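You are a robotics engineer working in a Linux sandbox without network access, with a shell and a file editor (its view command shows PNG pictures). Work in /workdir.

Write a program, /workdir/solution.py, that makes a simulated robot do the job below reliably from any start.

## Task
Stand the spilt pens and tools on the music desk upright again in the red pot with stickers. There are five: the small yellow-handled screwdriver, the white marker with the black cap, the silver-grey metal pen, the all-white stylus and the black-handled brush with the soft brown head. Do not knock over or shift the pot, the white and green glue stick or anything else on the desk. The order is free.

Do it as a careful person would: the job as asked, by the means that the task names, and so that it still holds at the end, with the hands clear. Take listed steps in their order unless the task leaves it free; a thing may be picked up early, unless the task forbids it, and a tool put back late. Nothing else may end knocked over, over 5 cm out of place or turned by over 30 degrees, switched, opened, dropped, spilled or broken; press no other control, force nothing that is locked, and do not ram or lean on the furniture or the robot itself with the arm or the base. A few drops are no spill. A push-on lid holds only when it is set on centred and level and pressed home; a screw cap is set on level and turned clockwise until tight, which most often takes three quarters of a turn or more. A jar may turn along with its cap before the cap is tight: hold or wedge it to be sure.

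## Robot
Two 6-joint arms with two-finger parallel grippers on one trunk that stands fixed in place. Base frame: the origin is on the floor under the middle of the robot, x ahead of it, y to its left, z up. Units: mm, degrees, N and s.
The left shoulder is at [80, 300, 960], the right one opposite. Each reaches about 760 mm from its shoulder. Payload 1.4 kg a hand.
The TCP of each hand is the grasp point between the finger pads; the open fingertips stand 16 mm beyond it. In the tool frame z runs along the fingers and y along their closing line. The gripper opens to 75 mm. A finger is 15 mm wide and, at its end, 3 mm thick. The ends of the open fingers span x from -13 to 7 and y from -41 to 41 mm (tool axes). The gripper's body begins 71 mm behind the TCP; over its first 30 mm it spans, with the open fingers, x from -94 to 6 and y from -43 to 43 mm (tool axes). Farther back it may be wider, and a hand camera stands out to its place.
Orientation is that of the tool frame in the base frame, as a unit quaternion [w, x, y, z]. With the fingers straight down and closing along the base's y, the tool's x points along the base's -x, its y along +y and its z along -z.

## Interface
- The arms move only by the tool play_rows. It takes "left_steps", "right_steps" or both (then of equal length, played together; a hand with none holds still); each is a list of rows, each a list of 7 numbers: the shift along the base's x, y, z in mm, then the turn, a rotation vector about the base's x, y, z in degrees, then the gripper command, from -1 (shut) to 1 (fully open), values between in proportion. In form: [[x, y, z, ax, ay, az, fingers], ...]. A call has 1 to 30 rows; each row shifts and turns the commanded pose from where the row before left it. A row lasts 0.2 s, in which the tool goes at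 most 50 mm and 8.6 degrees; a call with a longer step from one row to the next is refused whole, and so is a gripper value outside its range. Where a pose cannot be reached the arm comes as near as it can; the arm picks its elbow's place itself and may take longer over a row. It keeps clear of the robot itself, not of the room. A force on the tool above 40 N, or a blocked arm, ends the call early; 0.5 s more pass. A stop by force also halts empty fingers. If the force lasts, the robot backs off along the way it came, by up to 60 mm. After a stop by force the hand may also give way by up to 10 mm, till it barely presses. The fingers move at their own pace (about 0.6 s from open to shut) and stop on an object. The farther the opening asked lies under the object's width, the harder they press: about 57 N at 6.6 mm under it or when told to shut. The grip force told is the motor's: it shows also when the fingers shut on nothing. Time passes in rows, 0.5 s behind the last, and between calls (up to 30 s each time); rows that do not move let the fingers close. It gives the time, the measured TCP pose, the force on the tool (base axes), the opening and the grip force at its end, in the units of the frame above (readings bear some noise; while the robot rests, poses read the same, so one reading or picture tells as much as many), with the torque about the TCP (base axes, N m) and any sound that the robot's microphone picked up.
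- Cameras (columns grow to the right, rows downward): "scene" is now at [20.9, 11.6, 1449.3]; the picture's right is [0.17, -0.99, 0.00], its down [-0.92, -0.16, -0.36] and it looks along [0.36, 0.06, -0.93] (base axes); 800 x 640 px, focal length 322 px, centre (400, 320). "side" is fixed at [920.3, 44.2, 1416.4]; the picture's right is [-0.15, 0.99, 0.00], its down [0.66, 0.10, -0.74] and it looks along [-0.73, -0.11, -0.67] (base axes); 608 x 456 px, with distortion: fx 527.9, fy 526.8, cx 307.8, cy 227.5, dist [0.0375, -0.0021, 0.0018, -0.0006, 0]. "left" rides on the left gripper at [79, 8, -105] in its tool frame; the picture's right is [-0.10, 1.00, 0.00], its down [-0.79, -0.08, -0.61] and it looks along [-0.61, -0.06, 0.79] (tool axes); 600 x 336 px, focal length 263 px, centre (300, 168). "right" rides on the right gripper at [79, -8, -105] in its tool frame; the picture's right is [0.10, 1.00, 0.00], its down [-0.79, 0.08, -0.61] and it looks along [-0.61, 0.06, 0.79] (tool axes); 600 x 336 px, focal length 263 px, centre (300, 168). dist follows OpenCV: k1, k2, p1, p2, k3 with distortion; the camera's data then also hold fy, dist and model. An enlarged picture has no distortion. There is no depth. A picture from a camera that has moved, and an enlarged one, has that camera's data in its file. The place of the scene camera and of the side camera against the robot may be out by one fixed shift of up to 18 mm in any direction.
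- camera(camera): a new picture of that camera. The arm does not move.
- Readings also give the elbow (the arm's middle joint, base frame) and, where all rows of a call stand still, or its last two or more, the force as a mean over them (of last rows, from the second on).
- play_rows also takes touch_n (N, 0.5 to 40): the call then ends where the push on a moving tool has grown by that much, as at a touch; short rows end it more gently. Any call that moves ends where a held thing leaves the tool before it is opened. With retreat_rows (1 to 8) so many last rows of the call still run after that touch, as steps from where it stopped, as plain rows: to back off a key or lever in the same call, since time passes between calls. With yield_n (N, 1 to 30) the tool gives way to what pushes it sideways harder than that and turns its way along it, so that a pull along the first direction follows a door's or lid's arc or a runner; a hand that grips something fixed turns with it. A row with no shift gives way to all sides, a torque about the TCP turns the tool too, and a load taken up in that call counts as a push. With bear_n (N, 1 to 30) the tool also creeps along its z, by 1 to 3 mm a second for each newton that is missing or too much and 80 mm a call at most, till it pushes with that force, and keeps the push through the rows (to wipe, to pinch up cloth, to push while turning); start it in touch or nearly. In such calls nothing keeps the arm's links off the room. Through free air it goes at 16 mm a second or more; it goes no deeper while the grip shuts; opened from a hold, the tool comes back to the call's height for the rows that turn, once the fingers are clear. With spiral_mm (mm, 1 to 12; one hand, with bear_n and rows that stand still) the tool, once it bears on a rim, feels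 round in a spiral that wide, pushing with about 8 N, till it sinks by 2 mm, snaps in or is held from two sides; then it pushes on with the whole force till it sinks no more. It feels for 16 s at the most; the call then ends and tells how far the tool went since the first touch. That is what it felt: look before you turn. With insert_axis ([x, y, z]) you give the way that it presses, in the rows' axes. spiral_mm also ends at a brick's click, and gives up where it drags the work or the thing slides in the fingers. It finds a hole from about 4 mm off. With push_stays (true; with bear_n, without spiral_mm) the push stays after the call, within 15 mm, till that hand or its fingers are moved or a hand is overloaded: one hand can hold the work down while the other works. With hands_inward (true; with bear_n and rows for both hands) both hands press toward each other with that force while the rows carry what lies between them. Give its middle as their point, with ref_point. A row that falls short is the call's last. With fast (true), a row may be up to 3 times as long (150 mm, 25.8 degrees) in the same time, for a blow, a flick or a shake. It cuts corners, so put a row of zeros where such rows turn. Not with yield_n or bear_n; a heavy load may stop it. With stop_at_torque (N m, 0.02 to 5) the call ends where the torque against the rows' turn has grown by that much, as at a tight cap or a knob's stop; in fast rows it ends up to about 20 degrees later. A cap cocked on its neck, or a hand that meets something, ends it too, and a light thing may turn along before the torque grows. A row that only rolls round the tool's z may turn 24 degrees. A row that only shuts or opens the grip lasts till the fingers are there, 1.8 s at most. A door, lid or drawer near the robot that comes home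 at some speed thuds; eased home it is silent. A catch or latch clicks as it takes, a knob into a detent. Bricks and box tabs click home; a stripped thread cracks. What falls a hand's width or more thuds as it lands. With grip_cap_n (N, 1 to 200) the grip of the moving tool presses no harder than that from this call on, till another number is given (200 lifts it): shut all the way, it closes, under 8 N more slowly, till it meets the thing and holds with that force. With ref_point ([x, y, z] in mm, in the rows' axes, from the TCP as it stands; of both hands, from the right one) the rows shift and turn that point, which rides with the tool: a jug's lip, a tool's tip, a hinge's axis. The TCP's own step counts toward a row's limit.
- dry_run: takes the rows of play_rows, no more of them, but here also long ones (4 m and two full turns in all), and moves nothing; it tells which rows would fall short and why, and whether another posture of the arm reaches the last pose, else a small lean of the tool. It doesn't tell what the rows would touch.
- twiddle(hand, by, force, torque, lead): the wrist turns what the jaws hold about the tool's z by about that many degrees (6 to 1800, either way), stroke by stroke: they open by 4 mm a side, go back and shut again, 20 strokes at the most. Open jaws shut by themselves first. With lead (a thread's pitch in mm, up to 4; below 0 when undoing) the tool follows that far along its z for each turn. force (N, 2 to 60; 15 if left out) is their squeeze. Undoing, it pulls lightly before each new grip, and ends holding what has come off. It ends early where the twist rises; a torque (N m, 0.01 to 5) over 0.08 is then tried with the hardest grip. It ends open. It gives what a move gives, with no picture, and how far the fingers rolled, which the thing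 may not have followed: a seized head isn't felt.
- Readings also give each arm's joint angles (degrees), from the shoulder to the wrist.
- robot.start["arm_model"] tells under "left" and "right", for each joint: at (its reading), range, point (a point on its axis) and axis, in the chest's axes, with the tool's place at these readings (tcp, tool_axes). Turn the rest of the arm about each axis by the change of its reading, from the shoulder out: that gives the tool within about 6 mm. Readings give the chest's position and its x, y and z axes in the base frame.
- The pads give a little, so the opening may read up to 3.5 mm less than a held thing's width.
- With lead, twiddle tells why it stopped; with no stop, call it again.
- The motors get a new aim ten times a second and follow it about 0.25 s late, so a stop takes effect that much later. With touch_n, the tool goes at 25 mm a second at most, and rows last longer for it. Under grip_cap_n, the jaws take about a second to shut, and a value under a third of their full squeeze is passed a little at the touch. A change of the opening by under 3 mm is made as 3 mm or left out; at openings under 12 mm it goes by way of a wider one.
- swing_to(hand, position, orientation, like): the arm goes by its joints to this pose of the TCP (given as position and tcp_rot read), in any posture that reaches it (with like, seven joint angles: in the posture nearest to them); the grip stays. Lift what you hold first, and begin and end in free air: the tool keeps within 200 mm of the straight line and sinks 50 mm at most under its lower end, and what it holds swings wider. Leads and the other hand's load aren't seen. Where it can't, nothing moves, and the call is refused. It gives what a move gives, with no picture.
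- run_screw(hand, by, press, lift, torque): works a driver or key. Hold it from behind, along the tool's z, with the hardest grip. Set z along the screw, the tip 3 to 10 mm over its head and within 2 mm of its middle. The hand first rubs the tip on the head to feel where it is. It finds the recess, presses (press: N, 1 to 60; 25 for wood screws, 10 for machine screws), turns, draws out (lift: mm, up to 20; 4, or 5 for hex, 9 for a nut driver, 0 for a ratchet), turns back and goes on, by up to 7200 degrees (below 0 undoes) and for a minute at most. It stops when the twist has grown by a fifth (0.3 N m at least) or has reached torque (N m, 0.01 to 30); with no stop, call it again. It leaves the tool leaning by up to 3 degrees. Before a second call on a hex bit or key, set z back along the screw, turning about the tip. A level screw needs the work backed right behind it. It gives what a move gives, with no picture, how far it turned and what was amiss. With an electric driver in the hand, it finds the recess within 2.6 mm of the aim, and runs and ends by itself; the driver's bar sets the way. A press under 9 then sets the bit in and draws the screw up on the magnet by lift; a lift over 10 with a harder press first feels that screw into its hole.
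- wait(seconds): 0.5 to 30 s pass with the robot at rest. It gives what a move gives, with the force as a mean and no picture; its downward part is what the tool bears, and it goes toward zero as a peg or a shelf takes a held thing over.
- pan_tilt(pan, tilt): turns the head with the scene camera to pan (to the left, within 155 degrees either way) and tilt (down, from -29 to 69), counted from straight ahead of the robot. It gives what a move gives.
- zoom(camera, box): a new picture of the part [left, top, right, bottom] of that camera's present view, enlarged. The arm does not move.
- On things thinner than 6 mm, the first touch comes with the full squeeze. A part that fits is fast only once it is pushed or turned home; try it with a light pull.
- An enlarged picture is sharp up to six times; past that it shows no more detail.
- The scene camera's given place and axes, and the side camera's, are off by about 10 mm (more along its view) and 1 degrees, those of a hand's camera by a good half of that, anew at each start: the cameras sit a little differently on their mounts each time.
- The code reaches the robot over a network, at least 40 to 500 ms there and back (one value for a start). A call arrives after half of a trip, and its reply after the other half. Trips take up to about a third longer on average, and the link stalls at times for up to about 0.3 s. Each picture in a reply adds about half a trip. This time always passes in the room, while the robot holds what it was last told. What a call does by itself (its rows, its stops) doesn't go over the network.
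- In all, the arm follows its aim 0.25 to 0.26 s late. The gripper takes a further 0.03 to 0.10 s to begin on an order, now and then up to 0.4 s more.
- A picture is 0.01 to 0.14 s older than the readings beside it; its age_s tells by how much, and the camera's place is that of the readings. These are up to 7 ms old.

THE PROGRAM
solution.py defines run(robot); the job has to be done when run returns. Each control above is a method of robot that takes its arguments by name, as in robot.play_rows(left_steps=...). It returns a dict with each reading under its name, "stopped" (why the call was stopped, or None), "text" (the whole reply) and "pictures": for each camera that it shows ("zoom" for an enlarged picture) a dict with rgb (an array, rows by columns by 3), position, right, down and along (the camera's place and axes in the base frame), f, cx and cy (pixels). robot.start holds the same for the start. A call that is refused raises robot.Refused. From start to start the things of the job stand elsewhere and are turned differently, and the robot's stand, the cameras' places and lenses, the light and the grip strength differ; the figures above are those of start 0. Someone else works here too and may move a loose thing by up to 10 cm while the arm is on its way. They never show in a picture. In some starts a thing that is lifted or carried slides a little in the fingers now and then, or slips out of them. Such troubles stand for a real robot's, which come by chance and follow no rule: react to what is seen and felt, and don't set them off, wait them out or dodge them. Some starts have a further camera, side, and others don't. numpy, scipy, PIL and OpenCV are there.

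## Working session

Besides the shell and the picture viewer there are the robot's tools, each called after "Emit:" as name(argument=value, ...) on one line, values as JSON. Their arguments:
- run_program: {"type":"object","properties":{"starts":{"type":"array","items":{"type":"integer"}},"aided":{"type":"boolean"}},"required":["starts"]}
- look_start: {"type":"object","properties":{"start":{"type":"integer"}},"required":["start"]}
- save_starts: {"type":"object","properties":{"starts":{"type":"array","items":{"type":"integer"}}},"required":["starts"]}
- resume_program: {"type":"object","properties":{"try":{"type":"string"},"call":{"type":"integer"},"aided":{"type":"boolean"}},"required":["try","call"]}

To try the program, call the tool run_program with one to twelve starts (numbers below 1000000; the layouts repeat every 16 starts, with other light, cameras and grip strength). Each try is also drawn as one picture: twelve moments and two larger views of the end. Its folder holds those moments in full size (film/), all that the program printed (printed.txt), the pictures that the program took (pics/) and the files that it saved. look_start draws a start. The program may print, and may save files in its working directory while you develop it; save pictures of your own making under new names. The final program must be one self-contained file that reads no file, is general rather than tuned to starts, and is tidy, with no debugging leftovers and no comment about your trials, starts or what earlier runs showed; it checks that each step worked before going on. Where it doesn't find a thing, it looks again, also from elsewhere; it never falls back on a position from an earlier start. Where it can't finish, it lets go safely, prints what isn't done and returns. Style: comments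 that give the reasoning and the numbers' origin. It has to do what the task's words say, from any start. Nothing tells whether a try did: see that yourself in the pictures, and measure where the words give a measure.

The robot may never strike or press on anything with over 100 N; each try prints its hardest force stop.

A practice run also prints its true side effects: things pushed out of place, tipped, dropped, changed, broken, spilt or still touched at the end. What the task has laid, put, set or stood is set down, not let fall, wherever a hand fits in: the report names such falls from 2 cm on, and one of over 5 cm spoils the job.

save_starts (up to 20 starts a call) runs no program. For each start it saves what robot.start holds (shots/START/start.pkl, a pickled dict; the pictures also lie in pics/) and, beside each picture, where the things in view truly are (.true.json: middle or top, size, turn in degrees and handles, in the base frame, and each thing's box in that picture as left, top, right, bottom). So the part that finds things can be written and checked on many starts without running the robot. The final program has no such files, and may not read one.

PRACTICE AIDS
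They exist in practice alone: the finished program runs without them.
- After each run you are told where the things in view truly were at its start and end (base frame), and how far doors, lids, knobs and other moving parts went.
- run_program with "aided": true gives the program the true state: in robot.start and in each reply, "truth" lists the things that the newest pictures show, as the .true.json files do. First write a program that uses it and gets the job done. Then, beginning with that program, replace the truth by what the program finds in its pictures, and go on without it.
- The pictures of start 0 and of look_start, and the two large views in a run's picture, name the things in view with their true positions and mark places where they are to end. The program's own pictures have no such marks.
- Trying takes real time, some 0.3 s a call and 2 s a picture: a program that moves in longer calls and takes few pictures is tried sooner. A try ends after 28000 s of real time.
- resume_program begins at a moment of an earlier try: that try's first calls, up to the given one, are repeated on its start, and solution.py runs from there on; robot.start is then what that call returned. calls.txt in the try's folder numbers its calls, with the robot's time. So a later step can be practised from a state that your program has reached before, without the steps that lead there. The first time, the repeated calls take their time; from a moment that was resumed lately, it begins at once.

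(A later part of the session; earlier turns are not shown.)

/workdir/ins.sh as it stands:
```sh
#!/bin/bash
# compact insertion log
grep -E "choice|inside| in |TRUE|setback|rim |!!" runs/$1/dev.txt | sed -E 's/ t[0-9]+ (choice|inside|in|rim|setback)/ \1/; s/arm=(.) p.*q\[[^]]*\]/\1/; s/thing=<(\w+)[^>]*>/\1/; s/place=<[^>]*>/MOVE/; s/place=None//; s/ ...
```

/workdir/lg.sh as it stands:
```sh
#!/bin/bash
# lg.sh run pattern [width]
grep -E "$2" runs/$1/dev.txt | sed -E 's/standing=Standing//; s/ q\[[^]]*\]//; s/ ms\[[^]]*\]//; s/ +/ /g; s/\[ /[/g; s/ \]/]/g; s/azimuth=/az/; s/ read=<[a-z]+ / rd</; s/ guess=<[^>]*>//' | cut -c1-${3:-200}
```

Emit:
run_program(starts=[15,32,97,34,35,36,37,40], aided=true)

```text
start 15: the program ran to its end; ended at 539 s after 296 calls; force stops 0; side effects: none; picture: runs/018_start15/film.png
truly, at the start (base frame, mm): make-up brush middle [388.0, -9.0, 766.0], turned -6.0 degrees; pen pot middle [453.0, -104.0, 805.0], turned -8.0 degrees; small screwdriver middle [295.0, -90.0, 756.0], turned -90.0 degrees; fine marker middle [320.0, 110.0, 756.0], turned -90.0 degrees; steel pen middle [297.0, 85.0, 755.0], turned -90.0 degrees; stylus middle [293.0, 33.0, 754.0], turned -90.0 degrees; keypad minus key middle [402.0, 324.0, 777.0], slid to -0.0 (shut 0.0, open 4.0); mouse main button middle [394.0, 285.0, 776.0], slid to -0.0 (shut 0.0, open 1.0); keypad plus key middle [373.0, 324.0, 777.0], slid to -0.0 (shut 0.0, open 4.0); mouse wheel middle [398.0, 269.0, 776.0], turned to -0.0 degrees (shut 0.0, open 360.0); keypad star key middle [402.0, 343.0, 777.0], slid to -0.0 (shut 0.0, open 4.0); keypad nine key middle [383.0, 343.0, 777.0], slid to -0.0 (shut 0.0, open 4.0); mouse menu button middle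 [402.0, 253.0, 776.0], slid to -0.0 (shut 0.0, open 1.0); keypad six key middle [364.0, 343.0, 777.0], slid to -0.0 (shut 0.0, open 4.0); keypad slash key middle [402.0, 361.0, 777.0], slid to -0.0 (shut 0.0, open 4.0); keypad eight key middle [383.0, 362.0, 777.0], slid to -0.0 (shut 0.0, open 4.0)
truly, at the end (base frame, mm): make-up brush middle [464.0, -100.0, 832.0], turned 26.0 degrees; pen pot middle [456.0, -102.0, 805.0], turned -10.0 degrees; small screwdriver middle [461.0, -94.0, 810.0], turned -148.0 degrees; fine marker middle [476.0, -119.0, 823.0], turned -145.0 degrees; steel pen middle [472.0, -87.0, 822.0], turned -143.0 degrees; stylus middle [453.0, -84.0, 813.0], turned -74.0 degrees; mouse main button middle [394.0, 285.0, 776.0], slid to -0.0 (shut 0.0, open 1.0); keypad minus key middle [402.0, 324.0, 777.0], slid to -0.0 (shut 0.0, open 4.0); mouse wheel middle [398.0, 269.0, 776.0], turned to -0.0 degrees (shut 0.0, open 360.0); keypad plus key middle [373.0, 324.0, 777.0], slid to -0.0 (shut 0.0, open 4.0); keypad star key middle [402.0, 343.0, 777.0], slid to -0.0 (shut 0.0, open 4.0); keypad nine key middle [383.0, 343.0, 777.0], slid to -0.0 (shut 0.0, open 4.0); mouse menu button middle [402.0, 253.0, 776.0], slid to -0.0 (shut 0.0, open 1.0); keypad six key middle [364.0, 343.0, 777.0], slid to -0.0 (shut 0.0, open 4.0); keypad slash key middle [402.0, 361.0, 777.0], slid to -0.0 (shut 0.0, open 4.0); keypad eight key middle [383.0, 362.0, 777.0], slid to -0.0 (shut 0.0, open 4.0)
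truly, parts that move: keypad minus key slides from 0 (shut) to 4 (open) mm: -0 at the start, -0 to -0 on the way, -0 at the end; mouse main button slides from 0 (shut) to 1 (open) mm: -0 at the start, -0 to -0 on the way, -0 at the end; keypad plus key slides from 0 (shut) to 4 (open) mm: -0 at the start, -0 to -0 on the way, -0 at the end; mouse wheel turns from 0 (shut) to 360 (open) degrees: -0 at the start, -0 to -0 on the way, -0 at the end; keypad star key slides from 0 (shut) to 4 (open) mm: -0 at the start, -0 to -0 on the way, -0 at the end; keypad nine key slides from 0 (shut) to 4 (open) mm: -0 at the start, -0 to -0 on the way, -0 at the end; mouse menu button slides from 0 (shut) to 1 (open) mm: -0 at the start, -0 to -0 on the way, -0 at the end; keypad six key slides from 0 (shut) to 4 (open) mm: -0 at the start, -0 to -0 on the way, -0 at the end
All five stand in the pot.

start 32: the program ran to its end; ended at 419 s after 241 calls; force stops 0; side effects: none; picture: runs/018_start32/film.png
truly, at the start (base frame, mm): make-up brush middle [492.0, 58.0, 766.0], turned 150.0 degrees; pen pot middle [535.0, -97.0, 805.0], turned -162.0 degrees; small screwdriver middle [295.0, -90.0, 756.0], turned -90.0 degrees; fine marker middle [320.0, 110.0, 756.0], turned -90.0 degrees; steel pen middle [297.0, 85.0, 755.0], turned -90.0 degrees; stylus middle [293.0, 33.0, 754.0], turned -90.0 degrees; mouse main button middle [394.0, 285.0, 776.0], slid to -0.0 (shut 0.0, open 1.0); keypad minus key middle [402.0, 324.0, 777.0], slid to -0.0 (shut 0.0, open 4.0); keypad plus key middle [373.0, 324.0, 777.0], slid to -0.0 (shut 0.0, open 4.0); mouse wheel middle [398.0, 269.0, 776.0], turned to -0.0 degrees (shut 0.0, open 360.0); keypad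 star key middle [402.0, 343.0, 777.0], slid to -0.0 (shut 0.0, open 4.0); keypad nine key middle [383.0, 343.0, 777.0], slid to -0.0 (shut 0.0, open 4.0); mouse menu button middle [402.0, 253.0, 776.0], slid to -0.0 (shut 0.0, open 1.0); keypad six key middle [364.0, 343.0, 777.0], slid to -0.0 (shut 0.0, open 4.0); keypad slash key middle [402.0, 361.0, 777.0], slid to -0.0 (shut 0.0, open 4.0); keypad eight key middle [383.0, 362.0, 777.0], slid to -0.0 (shut 0.0, open 4.0)
truly, at the end (base frame, mm): make-up brush middle [531.0, -108.0, 838.0], turned 13.0 degrees; pen pot middle [534.0, -96.0, 805.0], turned -162.0 degrees; small screwdriver middle [541.0, -107.0, 813.0], turned -57.0 degrees; fine marker middle [556.0, -86.0, 822.0], turned -140.0 degrees; steel pen middle [538.0, -99.0, 821.0], turned -133.0 degrees; stylus middle [540.0, -92.0, 811.0], turned 153.0 degrees; mouse main button middle [394.0, 285.0, 776.0], slid to -0.0 (shut 0.0, open 1.0); keypad minus key middle [402.0, 324.0, 777.0], slid to -0.0 (shut 0.0, open 4.0); keypad plus key middle [373.0, 324.0, 777.0], slid to -0.0 (shut 0.0, open 4.0); mouse wheel middle [398.0, 269.0, 776.0], turned to -0.0 degrees (shut 0.0, open 360.0); keypad nine key middle [383.0, 343.0, 777.0], slid to -0.0 (shut 0.0, open 4.0); keypad star key middle [402.0, 343.0, 777.0], slid to -0.0 (shut 0.0, open 4.0); keypad six key middle [364.0, 343.0, 777.0], slid to -0.0 (shut 0.0, open 4.0); mouse menu button middle [402.0, 253.0, 776.0], slid to -0.0 (shut 0.0, open 1.0); keypad enter key middle [335.0, 324.0, 777.0], slid to -0.0 (shut 0.0, open 4.0); keypad eight key middle [383.0, 362.0, 777.0], slid to -0.0 (shut 0.0, open 4.0)
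truly, parts that move: mouse main button slides from 0 (shut) to 1 (open) mm: -0 at the start, -0 to -0 on the way, -0 at the end; keypad minus key slides from 0 (shut) to 4 (open) mm: -0 at the start, -0 to -0 on the way, -0 at the end; keypad plus key slides from 0 (shut) to 4 (open) mm: -0 at the start, -0 to -0 on the way, -0 at the end; mouse wheel turns from 0 (shut) to 360 (open) degrees: -0 at the start, -0 to -0 on the way, -0 at the end; keypad star key slides from 0 (shut) to 4 (open) mm: -0 at the start, -0 to -0 on the way, -0 at the end; keypad nine key slides from 0 (shut) to 4 (open) mm: -0 at the start, -0 to -0 on the way, -0 at the end; mouse menu button slides from 0 (shut) to 1 (open) mm: -0 at the start, -0 to -0 on the way, -0 at the end; keypad six key slides from 0 (shut) to 4 (open) mm: -0 at the start, -0 to -0 on the way, -0 at the end
All five stand in the pot.

start 97: the program ran to its end; ended at 417 s after 268 calls; force stops 0; side effects: none; picture: runs/018_start97/film.png
truly, at the start (base frame, mm): make-up brush middle [558.0, -35.0, 766.0], turned 132.0 degrees; pen pot middle [532.0, -144.0, 805.0], turned -148.0 degrees; small screwdriver middle [357.0, 11.0, 756.0], turned -135.0 degrees; fine marker middle [516.0, 134.0, 756.0], turned -135.0 degrees; steel pen middle [482.0, 133.0, 755.0], turned -135.0 degrees; stylus middle [442.0, 99.0, 754.0], turned -135.0 degrees; computer mouse middle [656.0, 208.0, 772.0], turned -121.0 degrees; keypad enter key middle [678.0, 275.0, 777.0], slid to -0.0 (shut 0.0, open 4.0); keypad dot key middle [685.0, 295.0, 777.0], slid to -0.0 (shut 0.0, open 4.0); glue stick cap middle [651.0, -127.0, 823.0], turned -135.0 degrees; keypad three key middle [699.0, 282.0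, 777.0], slid to -0.0 (shut 0.0, open 4.0); mouse menu button middle [675.0, 177.0, 776.0], slid to -0.0 (shut 0.0, open 1.0); glue stick middle [651.0, -127.0, 780.0], turned -135.0 degrees; mouse wheel middle [684.0, 191.0, 776.0], turned to -0.0 degrees (shut 0.0, open 360.0); keypad zero key middle [706.0, 315.0, 777.0], slid to -0.0 (shut 0.0, open 4.0); mouse main button middle [692.0, 206.0, 776.0], slid to -0.0 (shut 0.0, open 1.0)
truly, at the end (base frame, mm): make-up brush middle [536.0, -159.0, 838.0], turned 35.0 degrees; pen pot middle [531.0, -144.0, 805.0], turned -148.0 degrees; small screwdriver middle [532.0, -143.0, 810.0], turned -60.0 degrees; fine marker middle [549.0, -158.0, 822.0], turned 116.0 degrees; steel pen middle [541.0, -133.0, 820.0], turned -148.0 degrees; stylus middle [543.0, -122.0, 816.0], turned -153.0 degrees; computer mouse middle [656.0, 208.0, 772.0], turned -121.0 degrees; keypad enter key middle [678.0, 275.0, 777.0], slid to -0.0 (shut 0.0, open 4.0); keypad dot key middle [685.0, 295.0, 777.0], slid to -0.0 (shut 0.0, open 4.0); glue stick cap middle [651.0, -127.0, 823.0], turned -135.0 degrees; keypad three key middle [699.0, 282.0, 777.0], slid to -0.0 (shut 0.0, open 4.0); glue stick middle [651.0, -127.0, 780.0], turned -135.0 degrees; mouse menu button middle [675.0, 177.0, 776.0], slid to -0.0 (shut 0.0, open 1.0); mouse wheel middle [684.0, 191.0, 776.0], turned to -0.0 degrees (shut 0.0, open 360.0); keypad zero key middle [706.0, 315.0, 777.0], slid to -0.0 (shut 0.0, open 4.0); mouse main button middle [692.0, 206.0, 776.0], slid to -0.0 (shut 0.0, open 1.0)
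truly, parts that move: keypad enter key slides from 0 (shut) to 4 (open) mm: -0 at the start, -0 to -0 on the way, -0 at the end; keypad dot key slides from 0 (shut) to 4 (open) mm: -0 at the start, -0 to -0 on the way, -0 at the end; keypad three key slides from 0 (shut) to 4 (open) mm: -0 at the start, -0 to -0 on the way, -0 at the end; mouse menu button slides from 0 (shut) to 1 (open) mm: -0 at the start, -0 to -0 on the way, -0 at the end; mouse wheel turns from 0 (shut) to 360 (open) degrees: -0 at the start, -0 to -0 on the way, -0 at the end; keypad zero key slides from 0 (shut) to 4 (open) mm: -0 at the start, -0 to -0 on the way, -0 at the end; mouse main button slides from 0 (shut) to 1 (open) mm: -0 at the start, -0 to -0 on the way, -0 at the end; keypad plus key slides from 0 (shut) to 4 (open) mm: -0 at the start, -0 to -0 on the way, -0 at the end
All five stand in the pot.

start 34: the program ran to its end; ended at 532 s after 346 calls; force stops 0; side effects: none; picture: runs/018_start34/film.png
truly, at the start (base frame, mm): make-up brush middle [506.0, 123.0, 766.0], turned -83.0 degrees; pen pot middle [548.0, -41.0, 805.0], turned -108.0 degrees; small screwdriver middle [345.0, -40.0, 756.0], turned -90.0 degrees; fine marker middle [370.0, 160.0, 756.0], turned -90.0 degrees; steel pen middle [347.0, 135.0, 755.0], turned -90.0 degrees; stylus middle [343.0, 83.0, 754.0], turned -90.0 degrees; computer mouse middle [417.0, 311.0, 772.0], turned -76.0 degrees; mouse wheel middle [448.0, 319.0, 776.0], turned to -0.0 degrees (shut 0.0, open 360.0); mouse menu button middle [452.0, 303.0, 776.0], slid to -0.0 (shut 0.0, open 1.0); mouse main button middle [444.0, 335.0, 776.0], slid to -0.0 (shut 0.0, open 1.0); keypad enter key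 middle [385.0, 374.0, 777.0], slid to -0.0 (shut 0.0, open 4.0); keypad plus key middle [423.0, 374.0, 777.0], slid to -0.0 (shut 0.0, open 4.0); keypad minus key middle [452.0, 374.0, 777.0], slid to -0.0 (shut 0.0, open 4.0); keypad three key middle [395.0, 393.0, 777.0], slid to -0.0 (shut 0.0, open 4.0); keypad six key middle [414.0, 393.0, 777.0], slid to -0.0 (shut 0.0, open 4.0); keypad dot key middle [376.0, 393.0, 777.0], slid to -0.0 (shut 0.0, open 4.0)
truly, at the end (base frame, mm): make-up brush middle [546.0, -46.0, 834.0], turned 150.0 degrees; pen pot middle [554.0, -40.0, 805.0], turned -111.0 degrees; small screwdriver middle [555.0, -40.0, 810.0], turned -55.0 degrees; fine marker middle [527.0, -25.0, 824.0], turned -120.0 degrees; steel pen middle [540.0, -50.0, 820.0], turned -136.0 degrees; stylus middle [543.0, -34.0, 812.0], turned 39.0 degrees; computer mouse middle [417.0, 311.0, 772.0], turned -76.0 degrees; mouse wheel middle [448.0, 319.0, 776.0], turned to -0.0 degrees (shut 0.0, open 360.0); mouse menu button middle [452.0, 303.0, 776.0], slid to -0.0 (shut 0.0, open 1.0); mouse main button middle [444.0, 335.0, 776.0], slid to -0.0 (shut 0.0, open 1.0); keypad enter key middle [385.0, 374.0, 777.0], slid to -0.0 (shut 0.0, open 4.0); keypad plus key middle [423.0, 374.0, 777.0], slid to -0.0 (shut 0.0, open 4.0); keypad minus key middle [452.0, 374.0, 777.0], slid to -0.0 (shut 0.0, open 4.0); keypad three key middle [395.0, 393.0, 777.0], slid to -0.0 (shut 0.0, open 4.0); keypad six key middle [414.0, 393.0, 777.0], slid to -0.0 (shut 0.0, open 4.0); keypad dot key middle [376.0, 393.0, 777.0], slid to -0.0 (shut 0.0, open 4.0)
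truly, parts that move: mouse wheel turns from 0 (shut) to 360 (open) degrees: -0 at the start, -0 to -0 on the way, -0 at the end; mouse menu button slides from 0 (shut) to 1 (open) mm: -0 at the start, -0 to -0 on the way, -0 at the end; mouse main button slides from 0 (shut) to 1 (open) mm: -0 at the start, -0 to -0 on the way, -0 at the end; keypad enter key slides from 0 (shut) to 4 (open) mm: -0 at the start, -0 to -0 on the way, -0 at the end; keypad plus key slides from 0 (shut) to 4 (open) mm: -0 at the start, -0 to -0 on the way, -0 at the end; keypad minus key slides from 0 (shut) to 4 (open) mm: -0 at the start, -0 to -0 on the way, -0 at the end; keypad three key slides from 0 (shut) to 4 (open) mm: -0 at the start, -0 to -0 on the way, -0 at the end; keypad six key slides from 0 (shut) to 4 (open) mm: -0 at the start, -0 to -0 on the way, -0 at the end
stylus: it is no longer under the fingers
All five stand in the pot.

start 35: the program ran to its end; ended at 485 s after 319 calls; force stops 0; side effects: none; picture: runs/018_start35/film.png
truly, at the start (base frame, mm): make-up brush middle [491.0, 29.0, 766.0], turned -169.0 degrees; pen pot middle [381.0, -112.0, 805.0], turned 158.0 degrees; small screwdriver middle [245.0, -140.0, 756.0], turned -90.0 degrees; fine marker middle [270.0, 60.0, 756.0], turned -90.0 degrees; steel pen middle [247.0, 35.0, 755.0], turned -90.0 degrees; stylus middle [243.0, -17.0, 754.0], turned -90.0 degrees; keypad slash key middle [352.0, 311.0, 777.0], slid to -0.0 (shut 0.0, open 4.0); keypad star key middle [352.0, 293.0, 777.0], slid to -0.0 (shut 0.0, open 4.0); keypad number-lock key middle [352.0, 330.0, 777.0], slid to -0.0 (shut 0.0, open 4.0); pause key middle [379.0, 354.0, 777.0], slid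 to -0.0 (shut 0.0, open 4.0); keypad minus key middle [352.0, 274.0, 777.0], slid to -0.0 (shut 0.0, open 4.0); keypad eight key middle [333.0, 312.0, 777.0], slid to -0.0 (shut 0.0, open 4.0); keypad nine key middle [333.0, 293.0, 777.0], slid to -0.0 (shut 0.0, open 4.0); page-up key middle [352.0, 354.0, 777.0], slid to -0.0 (shut 0.0, open 4.0); keypad seven key middle [333.0, 331.0, 777.0], slid to -0.0 (shut 0.0, open 4.0); scroll key middle [379.0, 373.0, 777.0], slid to -0.0 (shut 0.0, open 4.0)
truly, at the end (base frame, mm): make-up brush middle [365.0, -130.0, 832.0], turned -65.0 degrees; pen pot middle [381.0, -114.0, 805.0], turned 158.0 degrees; small screwdriver middle [381.0, -120.0, 812.0], turned -73.0 degrees; fine marker middle [389.0, -107.0, 818.0], turned -116.0 degrees; steel pen middle [401.0, -127.0, 823.0], turned -35.0 degrees; stylus middle [391.0, -123.0, 812.0], turned -43.0 degrees; keypad slash key middle [352.0, 311.0, 777.0], slid to -0.0 (shut 0.0, open 4.0); keypad star key middle [352.0, 293.0, 777.0], slid to -0.0 (shut 0.0, open 4.0); keypad number-lock key middle [352.0, 330.0, 777.0], slid to -0.0 (shut 0.0, open 4.0); keypad minus key middle [352.0, 274.0, 777.0], slid to -0.0 (shut 0.0, open 4.0); pause key middle [379.0, 354.0, 777.0], slid to -0.0 (shut 0.0, open 4.0); keypad eight key middle [333.0, 312.0, 777.0], slid to -0.0 (shut 0.0, open 4.0); keypad nine key middle [333.0, 293.0, 777.0], slid to -0.0 (shut 0.0, open 4.0); page-up key middle [352.0, 354.0, 777.0], slid to -0.0 (shut 0.0, open 4.0); keypad seven key middle [333.0, 331.0, 777.0], slid to -0.0 (shut 0.0, open 4.0); scroll key middle [379.0, 373.0, 777.0], slid to -0.0 (shut 0.0, open 4.0)
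truly, parts that move: keypad slash key slides from 0 (shut) to 4 (open) mm: -0 at the start, -0 to -0 on the way, -0 at the end; keypad star key slides from 0 (shut) to 4 (open) mm: -0 at the start, -0 to -0 on the way, -0 at the end; keypad number-lock key slides from 0 (shut) to 4 (open) mm: -0 at the start, -0 to -0 on the way, -0 at the end; pause key slides from 0 (shut) to 4 (open) mm: -0 at the start, -0 to -0 on the way, -0 at the end; keypad minus key slides from 0 (shut) to 4 (open) mm: -0 at the start, -0 to -0 on the way, -0 at the end; keypad eight key slides from 0 (shut) to 4 (open) mm: -0 at the start, -0 to -0 on the way, -0 at the end; keypad nine key slides from 0 (shut) to 4 (open) mm: -0 at the start, -0 to -0 on the way, -0 at the end; page-up key slides from 0 (shut) to 4 (open) mm: -0 at the start, -0 to -0 on the way, -0 at the end
screwdriver: the right arm stopped: it fell short
screwdriver: it is no longer under the fingers
All five stand in the pot.

start 36: the program ran to its end; ended at 485 s after 287 calls; force stops 0; side effects: none; picture: runs/018_start36/film.png
truly, at the start (base frame, mm): make-up brush middle [490.0, 80.0, 766.0], turned -90.0 degrees; pen pot middle [462.0, -98.0, 805.0], turned 84.0 degrees; small screwdriver middle [295.0, -90.0, 756.0], turned -90.0 degrees; fine marker middle [320.0, 110.0, 756.0], turned -90.0 degrees; steel pen middle [297.0, 85.0, 755.0], turned -90.0 degrees; stylus middle [293.0, 33.0, 754.0], turned -90.0 degrees; mouse main button middle [394.0, 285.0, 776.0], slid to -0.0 (shut 0.0, open 1.0); keypad minus key middle [402.0, 324.0, 777.0], slid to -0.0 (shut 0.0, open 4.0); keypad plus key middle [373.0, 324.0, 777.0], slid to -0.0 (shut 0.0, open 4.0); mouse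 wheel middle [398.0, 269.0, 776.0], turned to -0.0 degrees (shut 0.0, open 360.0); keypad star key middle [402.0, 343.0, 777.0], slid to -0.0 (shut 0.0, open 4.0); keypad nine key middle [383.0, 343.0, 777.0], slid to -0.0 (shut 0.0, open 4.0); mouse menu button middle [402.0, 253.0, 776.0], slid to -0.0 (shut 0.0, open 1.0); keypad six key middle [364.0, 343.0, 777.0], slid to -0.0 (shut 0.0, open 4.0); keypad slash key middle [402.0, 361.0, 777.0], slid to -0.0 (shut 0.0, open 4.0); keypad eight key middle [383.0, 362.0, 777.0], slid to -0.0 (shut 0.0, open 4.0)
truly, at the end (base frame, mm): make-up brush middle [459.0, -105.0, 838.0], turned 37.0 degrees; pen pot middle [462.0, -98.0, 805.0], turned 84.0 degrees; small screwdriver middle [463.0, -97.0, 809.0], turned -69.0 degrees; fine marker middle [475.0, -113.0, 821.0], turned -131.0 degrees; steel pen middle [481.0, -82.0, 823.0], turned -135.0 degrees; stylus middle [469.0, -88.0, 812.0], turned -170.0 degrees; mouse main button middle [394.0, 285.0, 776.0], slid to -0.0 (shut 0.0, open 1.0); keypad minus key middle [402.0, 324.0, 777.0], slid to -0.0 (shut 0.0, open 4.0); keypad plus key middle [373.0, 324.0, 777.0], slid to -0.0 (shut 0.0, open 4.0); mouse wheel middle [398.0, 269.0, 776.0], turned to -0.0 degrees (shut 0.0, open 360.0); keypad star key middle [402.0, 343.0, 777.0], slid to -0.0 (shut 0.0, open 4.0); keypad nine key middle [383.0, 343.0, 777.0], slid to -0.0 (shut 0.0, open 4.0); mouse menu button middle [402.0, 253.0, 776.0], slid to -0.0 (shut 0.0, open 1.0); keypad six key middle [364.0, 343.0, 777.0], slid to -0.0 (shut 0.0, open 4.0); keypad slash key middle [402.0, 361.0, 777.0], slid to -0.0 (shut 0.0, open 4.0); keypad eight key middle [383.0, 362.0, 777.0], slid to -0.0 (shut 0.0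, open 4.0)
truly, parts that move: mouse main button slides from 0 (shut) to 1 (open) mm: -0 at the start, -0 to -0 on the way, -0 at the end; keypad minus key slides from 0 (shut) to 4 (open) mm: -0 at the start, -0 to -0 on the way, -0 at the end; keypad plus key slides from 0 (shut) to 4 (open) mm: -0 at the start, -0 to -0 on the way, -0 at the end; mouse wheel turns from 0 (shut) to 360 (open) degrees: -0 at the start, -0 to -0 on the way, -0 at the end; keypad star key slides from 0 (shut) to 4 (open) mm: -0 at the start, -0 to -0 on the way, -0 at the end; keypad nine key slides from 0 (shut) to 4 (open) mm: -0 at the start, -0 to -0 on the way, -0 at the end; mouse menu button slides from 0 (shut) to 1 (open) mm: -0 at the start, -0 to -0 on the way, -0 at the end; keypad six key slides from 0 (shut) to 4 (open) mm: -0 at the start, -0 to -0 on the way, -0 at the end
All five stand in the pot.

start 37: the program ran to its end; ended at 612 s after 362 calls; force stops 0; side effects: none; picture: runs/018_start37/film.png
truly, at the start (base frame, mm): make-up brush middle [499.0, 109.0, 766.0], turned 81.0 degrees; pen pot middle [620.0, -73.0, 805.0], turned 15.0 degrees; small screwdriver middle [345.0, -90.0, 756.0], turned -90.0 degrees; fine marker middle [370.0, 110.0, 756.0], turned -90.0 degrees; steel pen middle [347.0, 85.0, 755.0], turned -90.0 degrees; stylus middle [343.0, 33.0, 754.0], turned -90.0 degrees; keypad enter key middle [385.0, 324.0, 777.0], slid to -0.0 (shut 0.0, open 4.0); keypad plus key middle [423.0, 324.0, 777.0], slid to -0.0 (shut 0.0, open 4.0); keypad three key middle [395.0, 343.0, 777.0], slid to -0.0 (shut 0.0, open 4.0); keypad six key middle [414.0, 343.0, 777.0], slid to -0.0 (shut 0.0, open 4.0); keypad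 dot key middle [376.0, 343.0, 777.0], slid to -0.0 (shut 0.0, open 4.0); mouse main button middle [444.0, 285.0, 776.0], slid to -0.0 (shut 0.0, open 1.0); keypad nine key middle [433.0, 343.0, 777.0], slid to -0.0 (shut 0.0, open 4.0); keypad minus key middle [452.0, 324.0, 777.0], slid to -0.0 (shut 0.0, open 4.0); mouse wheel middle [448.0, 269.0, 776.0], turned to -0.0 degrees (shut 0.0, open 360.0); keypad two key middle [395.0, 362.0, 777.0], slid to -0.0 (shut 0.0, open 4.0)
truly, at the end (base frame, mm): make-up brush middle [635.0, -88.0, 837.0], turned 29.0 degrees; pen pot middle [629.0, -75.0, 805.0], turned 15.0 degrees; small screwdriver middle [630.0, -73.0, 810.0], turned -59.0 degrees; fine marker middle [646.0, -82.0, 821.0], turned -122.0 degrees; steel pen middle [632.0, -56.0, 821.0], turned -42.0 degrees; stylus middle [639.0, -56.0, 814.0], turned -11.0 degrees; keypad enter key middle [385.0, 324.0, 777.0], slid to -0.0 (shut 0.0, open 4.0); keypad plus key middle [423.0, 324.0, 777.0], slid to -0.0 (shut 0.0, open 4.0); keypad three key middle [395.0, 343.0, 777.0], slid to -0.0 (shut 0.0, open 4.0); keypad six key middle [414.0, 343.0, 777.0], slid to -0.0 (shut 0.0, open 4.0); mouse main button middle [444.0, 285.0, 776.0], slid to -0.0 (shut 0.0, open 1.0); keypad dot key middle [376.0, 343.0, 777.0], slid to -0.0 (shut 0.0, open 4.0); keypad nine key middle [433.0, 343.0, 777.0], slid to -0.0 (shut 0.0, open 4.0); keypad minus key middle [452.0, 324.0, 777.0], slid to -0.0 (shut 0.0, open 4.0); mouse wheel middle [448.0, 269.0, 776.0], turned to -0.0 degrees (shut 0.0, open 360.0); keypad two key middle [395.0, 362.0, 777.0], slid to -0.0 (shut 0.0, open 4.0)
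truly, parts that move: keypad enter key slides from 0 (shut) to 4 (open) mm: -0 at the start, -0 to -0 on the way, -0 at the end; keypad plus key slides from 0 (shut) to 4 (open) mm: -0 at the start, -0 to -0 on the way, -0 at the end; keypad three key slides from 0 (shut) to 4 (open) mm: -0 at the start, -0 to -0 on the way, -0 at the end; keypad six key slides from 0 (shut) to 4 (open) mm: -0 at the start, -0 to -0 on the way, -0 at the end; keypad dot key slides from 0 (shut) to 4 (open) mm: -0 at the start, -0 to -0 on the way, -0 at the end; mouse main button slides from 0 (shut) to 1 (open) mm: -0 at the start, -0 to -0 on the way, -0 at the end; keypad nine key slides from 0 (shut) to 4 (open) mm: -0 at the start, -0 to -0 on the way, -0 at the end; keypad minus key slides from 0 (shut) to 4 (open) mm: -0 at the start, -0 to -0 on the way, -0 at the end
stylus: it is no longer under the fingers
metal pen: it does not go down to the pot's floor
All five stand in the pot.

start 40: the program ran to its end; ended at 372 s after 256 calls; force stops 0; side effects: none; picture: runs/018_start40/film.png
truly, at the start (base frame, mm): make-up brush middle [432.0, -28.0, 766.0], turned -98.0 degrees; pen pot middle [534.0, -64.0, 805.0], turned 2.0 degrees; small screwdriver middle [295.0, -90.0, 756.0], turned -90.0 degrees; fine marker middle [320.0, 110.0, 756.0], turned -90.0 degrees; steel pen middle [297.0, 85.0, 755.0], turned -90.0 degrees; stylus middle [293.0, 33.0, 754.0], turned -90.0 degrees; mouse main button middle [394.0, 285.0, 776.0], slid to -0.0 (shut 0.0, open 1.0); keypad minus key middle [402.0, 324.0, 777.0], slid to -0.0 (shut 0.0, open 4.0); mouse wheel middle [398.0, 269.0, 776.0], turned to -0.0 degrees (shut 0.0, open 360.0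); keypad plus key middle [373.0, 324.0, 777.0], slid to -0.0 (shut 0.0, open 4.0); keypad star key middle [402.0, 343.0, 777.0], slid to -0.0 (shut 0.0, open 4.0); keypad nine key middle [383.0, 343.0, 777.0], slid to -0.0 (shut 0.0, open 4.0); mouse menu button middle [402.0, 253.0, 776.0], slid to -0.0 (shut 0.0, open 1.0); keypad six key middle [364.0, 343.0, 777.0], slid to -0.0 (shut 0.0, open 4.0); keypad slash key middle [402.0, 361.0, 777.0], slid to -0.0 (shut 0.0, open 4.0); keypad eight key middle [383.0, 362.0, 777.0], slid to -0.0 (shut 0.0, open 4.0)
truly, at the end (base frame, mm): make-up brush middle [548.0, -80.0, 835.0], turned 24.0 degrees; pen pot middle [535.0, -63.0, 805.0], turned 2.0 degrees; small screwdriver middle [536.0, -66.0, 810.0], turned -45.0 degrees; fine marker middle [533.0, -55.0, 819.0], turned -122.0 degrees; steel pen middle [539.0, -38.0, 823.0], turned -149.0 degrees; stylus middle [537.0, -49.0, 812.0], turned -142.0 degrees; mouse main button middle [394.0, 285.0, 776.0], slid to -0.0 (shut 0.0, open 1.0); keypad minus key middle [402.0, 324.0, 777.0], slid to -0.0 (shut 0.0, open 4.0); mouse wheel middle [398.0, 269.0, 776.0], turned to -0.0 degrees (shut 0.0, open 360.0); keypad plus key middle [373.0, 324.0, 777.0], slid to -0.0 (shut 0.0, open 4.0); keypad star key middle [402.0, 343.0, 777.0], slid to -0.0 (shut 0.0, open 4.0); mouse menu button middle [402.0, 253.0, 776.0], slid to -0.0 (shut 0.0, open 1.0); keypad nine key middle [383.0, 343.0, 777.0], slid to -0.0 (shut 0.0, open 4.0); keypad six key middle [364.0, 343.0, 777.0], slid to -0.0 (shut 0.0, open 4.0); keypad slash key middle [402.0, 361.0, 777.0], slid to -0.0 (shut 0.0, open 4.0); keypad eight key middle [383.0, 362.0, 777.0], slid to -0.0 (shut 0.0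, open 4.0)
truly, parts that move: mouse main button slides from 0 (shut) to 1 (open) mm: -0 at the start, -0 to -0 on the way, -0 at the end; keypad minus key slides from 0 (shut) to 4 (open) mm: -0 at the start, -0 to -0 on the way, -0 at the end; mouse wheel turns from 0 (shut) to 360 (open) degrees: -0 at the start, -0 to -0 on the way, -0 at the end; keypad plus key slides from 0 (shut) to 4 (open) mm: -0 at the start, -0 to -0 on the way, -0 at the end; keypad star key slides from 0 (shut) to 4 (open) mm: -0 at the start, -0 to -0 on the way, -0 at the end; keypad nine key slides from 0 (shut) to 4 (open) mm: -0 at the start, -0 to -0 on the way, -0 at the end; mouse menu button slides from 0 (shut) to 1 (open) mm: -0 at the start, -0 to -0 on the way, -0 at the end; keypad six key slides from 0 (shut) to 4 (open) mm: -0 at the start, -0 to -0 on the way, -0 at the end
All five stand in the pot.
```

```bash
cd /workdir && for s in 15 34 35 37; do echo == $s; ./ins.sh 018_start$s 900; done
```

```text
== 15
 POT 453,-104 |
#16 choice screw <l f1 at36 a10 r0 p9> MOVE merit=0.83 | screw -21,183 t88 f814 |
#44 choice screw <l f0 at116 a10 r0 p10> merit=1.05 | screw -6,-14 t17 f903 | screw 16,2 t17 f904 | screw 3,8 t17 f790 |#76 rim d017 best=[1.8 -0.9 -2.9 3.5 7.2] fit=0.81 |#76 inside error=[-7.9 6.3 0.] over=31.19 sag=3.86 l | screw -5,13 t17 f757 |#82 in d018 l short=4.29 place=0  | screw 2,3 t32 f750 |
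#88 choice stylu <r f1 at119 a10 r-8 p10> merit=1.16 | stylu 1,-4 t12 f904 | stylu 10,5 t13 f902 | stylu -7,8 t12 f787 |#119 rim d027 best=[-1.4 -1.9 1.4 5. -0.9] fit=0.73 |#119 inside error=[-3.7 3.4 0.] over=28.42 sag=0.09 r | screw 3,5 t32 f750; stylu -14,10 t12 f758 |#124 in d028 r short=4.52 place=1  | stylu -3,17 t30 f751 |
#130 choice marke <l f0 at123 a10 r0 p6> merit=0.91 | marke -9,-13 t18 f896 | marke 23,-2 t19 f902 | screw 4,7 t32 f750; marke 8,1 t18 f781 |#163 rim d037 best=[-0.4 -1. -0.1 3.2 -0.2] fit=0.91 |#163 inside error=[-6.5 -1.5 0.] over=24.89 sag=5.25 l | screw 6,9 t32 f751; marke 3,0 t18 f757 |#168 in d038 l short=6.19 place=2  | marke 11,-14 t25 f753 |
#174 choice metal <l f1 at126 a10 r0 p10> merit=1.18 | pen -11,-6 t13 f901 | pen 22,0 t12 f904 | pen -6,14 t13 f900 | pen 23,1 t12 f905 | POT 454,-101; screw 12,5 t27 f751; marke 10,-15 t26 f753; pen 7,11 t13 f779; stylu -4,26 t23 f752 |#211 rim d049 best=[-0.2 -0.4 -1.2 2.9 5.5] fit=0.69 |#211 inside error=[-6.4 14.4 0.] over=19.22 sag=4.46 l | screw 5,6 t32 f751; pen 1,21 t13 f761; stylu -11,28 t18 f752 |#215 in d050 l short=6.72 place=3  | screw 5,4 t32 f751; pen 17,10 t28 f753; stylu -1,16 t31 f752 |
#221 choice brush <l f1 at115 a10 r0 p9> MOVE merit=0.81 | brush -88,178 t-24 f794 |
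#246 choice brush <l f0 at112 a10 r0 p10> merit=0.85 | brush 2,-8 t-7 f890 | brush 23,5 t-8 f895 | brush 21,-1 t-8 f796; marke 17,-19 t18 f753 |#281 rim d065 best=[1. -1.2 0. 3.8 0.1] fit=0.98 |#281 inside error=[-3.2 -1.2 0.] over=44.83 sag=6.29 l | brush 14,-4 t-8 f758; POT 455,-101; screw 5,7 t32 f750; marke 20,-18 t15 f753; pen 17,13 t27 f753 |#290 in d066 l short=12.73 place=4 touched=True | brush 8,2 t-20 f745; POT 456,-102 |

== 34
 POT 548,-41 |
#16 choice screw <r f0 at116 a-10 r0 p10> merit=0.86 | screw -3,10 t17 f897 | screw 22,3 t17 f897 | screw 6,-2 t17 f779 |#50 rim d013 best=[-2.7 -0.4 -1. 3.2 -2.4] fit=0.87 |#50 inside error=[-10.6 4.9 0.] over=19.37 sag=9.46 r | screw -2,1 t17 f758 |#54 in d014 r short=3.67 place=0  | screw 0,3 t33 f750 |
#60 choice stylu <l f0 at119 a10 r0 p10> merit=1.20 |#66 setback trouble=it is no longer under the fingers l |
#72 choice marke <l f0 at123 a10 r0 p6> merit=0.92 | marke -8,0 t15 f901 | marke 13,-1 t3 f901 | marke 8,6 t4 f897 | marke -8,14 t3 f781 |#107 rim d027 best=[0.8 0.1 -3.7 -4. 6.5] fit=0.64 |#107 inside error=[1.9 -13. 0.] over=21.96 sag=3.99 l | screw 1,-3 t33 f750; marke -10,10 t3 f760 |#112 in d028 l short=7.16 place=1  | marke -13,10 t0 f754 |
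#118 choice metal <l f0 at126 a10 r0 p10> merit=1.26 | pen -22,-1 t11 f901 | pen 8,-2 t6 f900 | pen 10,-2 t6 f902 | screw 0,7 t32 f750; marke -14,13 t2 f754; pen -6,-1 t6 f777 |#153 rim d038 best=[4.1 1. -1.4 -5.5 4.4] fit=0.72 |#153 inside error=[3.6 -16.6 0.] over=14.29 sag=6.43 l | screw 0,5 t32 f750; marke -14,11 t0 f754; pen 1,-12 t6 f776 |#158 in d039 l short=18.59 place=2 touched=True | screw 0,7 t32 f750; marke -13,14 t2 f754; pen -3,-4 t4 f773 |#176 in d040 l short=16.92 place=0 touched=True | POT 554,-41; screw 1,-2 t33 f750; marke -26,17 t6 f754; pen -4,5 t7 f768 |#194 in d041 l short=13.99 place=3 touched=True | screw 1,-4 t33 f750; pen -14,-7 t30 f753 |
#200 choice stylu <l f0 at22 a10 r0 p10> MOVE merit=1.06 | stylu -180,179 t89 f815 |
#227 choice stylu <r f0 at119 a20 r0 p10> merit=1.12 | stylu -6,2 t17 f914 | stylu 13,8 t10 f903 | stylu 4,-1 t10 f905 | POT 554,-40; pen -12,-8 t31 f753; stylu -5,5 t10 f794 |#261 rim d056 best=[4.6 -1.3 -0.4 2.3 1.6] fit=0.87 |#261 inside error=[12.1 6.5 0.] over=32.30 sag=9.56 r | POT 554,-41; marke -30,13 t4 f754; pen -14,-10 t30 f753; stylu -3,11 t9 f761 |#267 in d057 r short=4.90 place=3  | POT 554,-40; marke -26,12 t0 f754; pen -12,-10 t31 f753; stylu -10,4 t32 f752 |
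#273 choice brush <l f0 at46 a0 r0 p10> MOVE merit=0.89 | brush -97,178 t86 f817 |
#301 choice brush <l f0 at112 a20 r0 p10> merit=1.04 | brush -3,3 t17 f895 | brush 7,-8 t-4 f900 | brush -3,2 t-4 f899 | brush -12,0 t-4 f790; screw 1,0 t32 f750; pen -15,-10 t30 f753 |#334 rim d072 best=[1.9 0.4 -4.2 -5.1 8.5] fit=0.63 |#334 inside error=[3.5 -19.4 0.] over=31.08 sag=2.71 l | brush -12,-8 t-4 f760; marke -29,13 t2 f754; pen -17,-8 t29 f753 |#340 in d073 l short=12.08 place=4  | brush -8,-6 t-16 f746; marke -27,15 t7 f754; pen -14,-10 t30 f753 |

== 35
 POT 381,-112 |
#16 choice marke <l f0 at123 a10 r0 p6> merit=0.91 | marke -15,19 t12 f905 | marke 5,1 t12 f908 | marke -7,4 t12 f788 |#49 rim d012 best=[1.6 0. -1.2 -1.3 4.6] fit=0.93 |#49 inside error=[-2.2 0.6 0.] over=28.57 sag=-0.54 l | marke -13,5 t12 f759 |#55 in d013 l short=5.17 place=0  | marke 7,2 t32 f753 |
#61 choice metal <r f0 at126 a10 r0 p10> merit=1.31 | pen -15,22 t19 f896 | pen 22,0 t19 f893 | marke 8,0 t31 f753; pen 16,3 t18 f795 |#92 in d022 r short=51.44 place=1 touched=True | pen 12,-16 t18 f770 |#107 rim d023 best=[-3.9 1. -2.1 -3.2 -6.2] fit=0.75 |#107 inside error=[4.8 5.9 0.] over=9.97 sag=15.76 r | pen 12,-17 t18 f759 |#111 in d024 r short=4.27 place=4  | marke 6,3 t32 f753; pen 19,-13 t24 f754 |
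#117 choice stylu <r f0 at119 a10 r8 p10> merit=0.77 | stylu -15,15 t19 f906 | stylu 14,3 t20 f902 | stylu -2,-5 t20 f784 |#149 rim d033 best=[0.1 1.1 -0.5 -4. -2.9] fit=0.65 |#149 inside error=[12.3 -1.4 0.] over=20.59 sag=17.80 r | marke 7,5 t32 f753; stylu 0,-6 t19 f761 |#154 in d034 r short=3.79 place=2  | stylu 8,-6 t23 f752 |
#160 choice brush <r f1 at55 a-25 r0 p10> MOVE merit=0.69 | brush -30,157 t65 f799 |
#185 choice screw <r f1 at36 a10 r0 p9> MOVE merit=0.60 |#190 setback trouble=the right arm stopped: it fell short r |
#196 choice brush <l f0 at112 a20 r0 p10> merit=0.91 | brush -4,12 t10 f900 | brush 10,6 t11 f899 | brush -3,17 t11 f789 |#226 rim d050 best=[-1.7 0.4 -0.2 -2.3 -1.2] fit=0.65 |#226 inside error=[-1.1 -1.2 0.] over=34.88 sag=-2.56 l | brush -8,21 t11 f753 |#232 in d051 l short=4.88 place=3  | brush -6,-15 t10 f747; marke 11,-2 t30 f753; pen 16,-18 t25 f753; stylu 5,-13 t28 f752 |
#238 choice screw <l f1 at12 a20 r8 p10> MOVE merit=0.42 | screw -136,63 t89 f805 |
#262 choice screw <r f0 at116 a10 r0 p10> merit=1.08 |#268 setback trouble=it is no longer under the fingers r |
#274 choice screw <l f0 at116 a20 r0 p10> merit=0.90 | screw -4,4 t14 f899 | screw 15,0 t14 f900 | brush -12,-15 t11 f747; POT 381,-114; screw 3,1 t14 f785; marke 9,2 t30 f753; pen 18,-19 t24 f753; stylu 10,-11 t31 f751 |#308 rim d068 best=[2.9 0.9 0.4 -0.6 4.4] fit=0.76 |#308 inside error=[-2.7 -8.6 0.] over=25.95 sag=0.39 l | brush -15,-16 t9 f747; screw 1,-4 t14 f758; marke 8,6 t30 f753; pen 20,-13 t25 f753; stylu 10,-9 t31 f752 |#313 in d069 l short=5.95 place=4  | screw 0,-6 t28 f751 |

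== 37
 POT 620,-73 |
#16 choice screw <r f0 at116 a10 r0 p10> merit=1.15 | screw -9,-2 t14 f911 | screw 5,2 t13 f914 | screw -14,1 t14 f796 |#48 rim d012 best=[3.6 -0.7 0.4 2. 0.4] fit=0.81 |#48 inside error=[13.3 4.3 0.] over=36.44 sag=-1.23 r | screw -12,2 t14 f760 |#55 in d013 r short=4.64 place=0  | screw 1,3 t33 f751 |
#61 choice stylu <l f1 at119 a0 r0 p10> merit=1.08 |#67 setback trouble=it is no longer under the fingers l |
#73 choice stylu <r f0 at119 a0 r0 p10> merit=1.07 | stylu -8,-2 t13 f908 | stylu 7,5 t13 f910 | stylu -9,8 t13 f789 |#105 rim d025 best=[-2. -2.4 -1. 1.8 3.1] fit=0.79 |#105 inside error=[5.9 1.5 -0.] over=24.82 sag=-2.49 r | stylu -11,9 t13 f762 |#110 in d026 r short=4.72 place=1  | screw 1,1 t33 f750; stylu 4,14 t31 f751 |
#116 choice marke <l f0 at123 a10 r0 p6> merit=0.92 | marke -7,-3 t11 f900 | marke 9,-2 t10 f909 | screw 1,4 t32 f750; marke -6,-1 t10 f781 |#148 rim d035 best=[2.5 -0.3 -0.3 0.9 1.8] fit=0.85 |#148 inside error=[3.5 -9.4 0.] over=17.86 sag=9.26 l | marke -7,-5 t10 f762 |#153 in d036 l short=5.66 place=2  | marke 14,-8 t27 f753 |
#159 choice metal <l f0 at126 a0 r0 p10> merit=1.14 | pen -15,-2 t16 f938 | pen -15,5 t16 f933 | pen -23,9 t12 f860 |#190 in d045 l short=70.56 place=3 touched=True | POT 622,-74; pen -39,17 t15 f814 |#206 rim d046 best=[-1.9 -2. 0.4 2.1 -0.4] fit=0.56 |#206 inside error=[17.8 4.5 0.] over=18.00 sag=9.40 l | POT 627,-76; screw 1,4 t32 f750; marke 13,-7 t27 f753; pen -38,18 t15 f817; stylu 3,14 t31 f751 |#210 in d047 l short=27.90 place=1 touched=True | pen -22,15 t14 f859 |#223 in d048 l short=69.52 place=4 touched=True | pen -28,15 t15 f860 |#235 in d049 l short=70.77 place=2 touched=True |#236 setback trouble=it does not go down to the pot's floor l |
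#249 choice metal <r f0 at126 a-10 r-8 p10> merit=0.87 | pen 5,3 t12 f910 | pen 17,3 t12 f909 | screw 1,2 t32 f750; pen 0,6 t12 f779; stylu 9,18 t28 f751 |#282 rim d057 best=[1.8 -1. -0.3 -1.7 4.1] fit=0.69 |#282 inside error=[10.6 4.6 0.] over=12.61 sag=-1.54 r | screw 1,0 t32 f750; pen 3,8 t12 f764; stylu 12,19 t27 f752 |#286 in d058 r short=3.91 place=3  | pen 5,11 t26 f754 |
#292 choice brush <l f1 at79 a10 r-8 p10> MOVE merit=0.82 | brush -180,138 t85 f809 |
#318 choice brush <l f0 at112 a10 r-8 p10> merit=0.97 | brush -1,-10 t6 f899 | brush 15,10 t5 f906 | brush 2,5 t6 f788 |#349 rim d072 best=[3.3 -0.4 -1. 0.8 2.4] fit=0.82 |#349 inside error=[11.3 -12.9 0.] over=32.38 sag=8.99 l | brush 6,-5 t5 f761; marke 17,-7 t23 f753; stylu 9,18 t28 f752 |#356 in d073 l short=12.28 place=4 touched=True | brush 6,-13 t26 f752; POT 629,-75; screw 1,2 t32 f750; marke 17,-7 t23 f753; pen 3,19 t29 f753; stylu 10,19 t28 f752 |
```

```bash
cd /workdir && ./lg.sh 018_start35 "." 230 | sed -n 8,48p
```

```text
#9 t22 glue best=[533.3 -45.9] fit=0.83
#9 t22 lying c=[mar[263. 44.]0.98, sty[235. -31.]0.93, sty[235. -31.]0.93, scr[236. -151.]0.89, bru[477. 12.]0.82, met[237. 21.]0.81, scr[292. -151.]0.73, sty[266. 44.]0.68, mar[195. -31.]0.62]
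#9 t22 survey d003 desk=pot[366. -122.8] glue[533.3 -45.9 0.] marke[263. 44.]b-0(0.98) stylu[235. -31.]b-1(0.93) screw[236. -151.]b-1(0.89) brush[477. 12.]b-170(0.88) metal[237. 21.]b179(0.81)
#13 t34 camera best=[7.3 -0.7] fit=0.88
#13 t34 bearings d004 arm=l p[299.2 0.4 908.1] gap0.0 shift=[0.6 -7.3 0.4]
#13 t34 shifts shift=[15. 27. 0.] support=1.52
#15 t38 glue best=[533.2 -45.9] fit=0.82
#15 t38 lying c=[mar[263. 44.]0.98, sty[235. -31.]0.93, sty[235. -31.]0.93, scr[236. -151.]0.89, bru[478. 13.]0.82, met[237. 21.]0.80, scr[292. -150.]0.73, sty[266. 44.]0.68, mar[195. -31.]0.62]
#15 t38 survey d005 desk=pot[366.1 -122.8] glue[533.2 -45.9 0.] marke[263. 44.]b-0(0.98) stylu[235. -31.]b-1(0.93) screw[236. -151.]b-0(0.89) brush[478. 13.]b-170(0.87) metal[237. 21.]b179(0.80)
#16 t38 plans plans=[[screwdriver, None, -inf]]
#16 t38 plans plans=[[screwdriver, None, -inf], [screwdriver, <l f1 at24 a10 r0 p9>, 0.43]]
#16 t38 plans plans=[[screwdriver, None, -inf], [screwdriver, <l f1 at24 a10 r0 p9>, 0.43], [marker, <l f0 at123 a10 r0 p6>, 0.91], [stylus, <r f0 at119 a10 r8 p10>, 0.80], [metal pen, <r f1 at126 a10 r0 p6>, 0.90]]
#16 t38 choice thing=<marke foot[193. 44.3 756.] b-0.3 z0.00> grip=<l f0 at123 a10 r0 p6> place=None merit=0.91
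#19 t54 stray stray=27.77
#19 t54 hover d006 arm=l p[331.5 70.9 835.9] gap22.9 thing=<marke foot[201.6 68.6 756.] b-0.2 z0.00> score=1.00
#22 t56 sight d007 arm=l p[325. 68. 795.6] gap22.9 thing=<marke foot[200.4 64.4 756.] b-0.7 z0.00> score=1.00
#24 t58 sight d008 arm=l p[325. 62.1 782.2] gap22.9 thing=<marke foot[199.7 62.7 756.] b-0.8 z0.00> score=1.00
#25 t59 down lag=0.28 sunk=11.90 height=4.00 arm=l p[323. 61.3 770.3] gap22.9
#26 t60 down lag=0.98 sunk=3.30 height=0.00 arm=l p[323.5 61.2 767.] gap22.9
#27 t60 down lag=4.68 sunk=0.30 height=-4.00 arm=l p[323.7 60.8 766.7] gap22.9
#29 t61 sight d009 arm=l p[323.2 61.1 767.3] gap22.9 thing=<marke foot[199.8 62. 757.3] b-1.2 z0.00> score=1.00
#30 t62 gripped arm=l p[323.2 61.5 767.5] gap9.3 desk_z=1.28 aside=1.71
#31 t65 lifted arm=l p[324.5 61.8 837.1] gap9.3 at=122.65
 TRUE marke -15,19 t12 f905
#33 t70 held best=[-3. 13.6 1.4] fit=0.99
#33 t70 over d010 arm=l p[377.9 -88.1 1027.1] gap9.3 thing=<marke foot[344.4 -106.2 901.7] b-6.2 z0.97> score=0.99 pot=[369. -124.1 0.] (place=0, az-60, lean=14.0, drop=6.0) rd<foot[352. -96. 906.3] b-1.6 z0.97>
 TRUE marke 5,1 t12 f908
#35 t72 held best=[-4. 13.5 1.7] fit=0.99
#35 t72 over d011 arm=l p[398.7 -105.3 1030.5] gap9.3 thing=<marke foot[364.1 -123.5 905.2] b-6.4 z0.96> score=0.99 pot=[369. -124.1 0.] (place=0, az-60, lean=14.0, drop=6.0) rd<foot[373. -113.7 909.7] b-0.7 z0.97>
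#37 t75 down lag=0.37 sunk=7.90 height=116.92 arm=l p[396.6 -105.7 1002.7] gap9.3
#38 t76 down lag=-0.47 sunk=9.10 height=108.65 arm=l p[395.2 -106.3 993.6] gap9.3
#39 t77 down lag=-1.00 sunk=8.80 height=100.39 arm=l p[395.4 -105.3 984.8] gap9.3
#40 t78 down lag=-0.23 sunk=7.50 height=92.12 arm=l p[393.6 -106.4 977.3] gap9.3
#41 t79 down lag=0.13 sunk=7.90 height=83.85 arm=l p[392.1 -105.5 969.4] gap9.3
#42 t80 down lag=-0.10 sunk=8.50 height=75.59 arm=l p[391.8 -104.7 960.9] gap9.3
#43 t81 down lag=-0.53 sunk=8.70 height=67.32 arm=l p[390. -105. 952.2] gap9.3
#44 t81 down lag=-0.77 sunk=8.50 height=59.05 arm=l p[388.7 -104.7 943.7] gap9.3
#45 t82 down lag=-1.20 sunk=8.70 height=50.79 arm=l p[387.2 -104.6 935.] gap9.3
#46 t83 down lag=-0.43 sunk=7.50 height=42.52 arm=l p[386.6 -105.1 927.5] gap9.3
#47 t84 down lag=-1.17 sunk=9.00 height=34.26 arm=l p[384.7 -104.4 918.5] gap9.3
#48 t84 down lag=-0.80 sunk=7.90 height=25.99 arm=l p[383.5 -104.5 910.6] gap9.3
```

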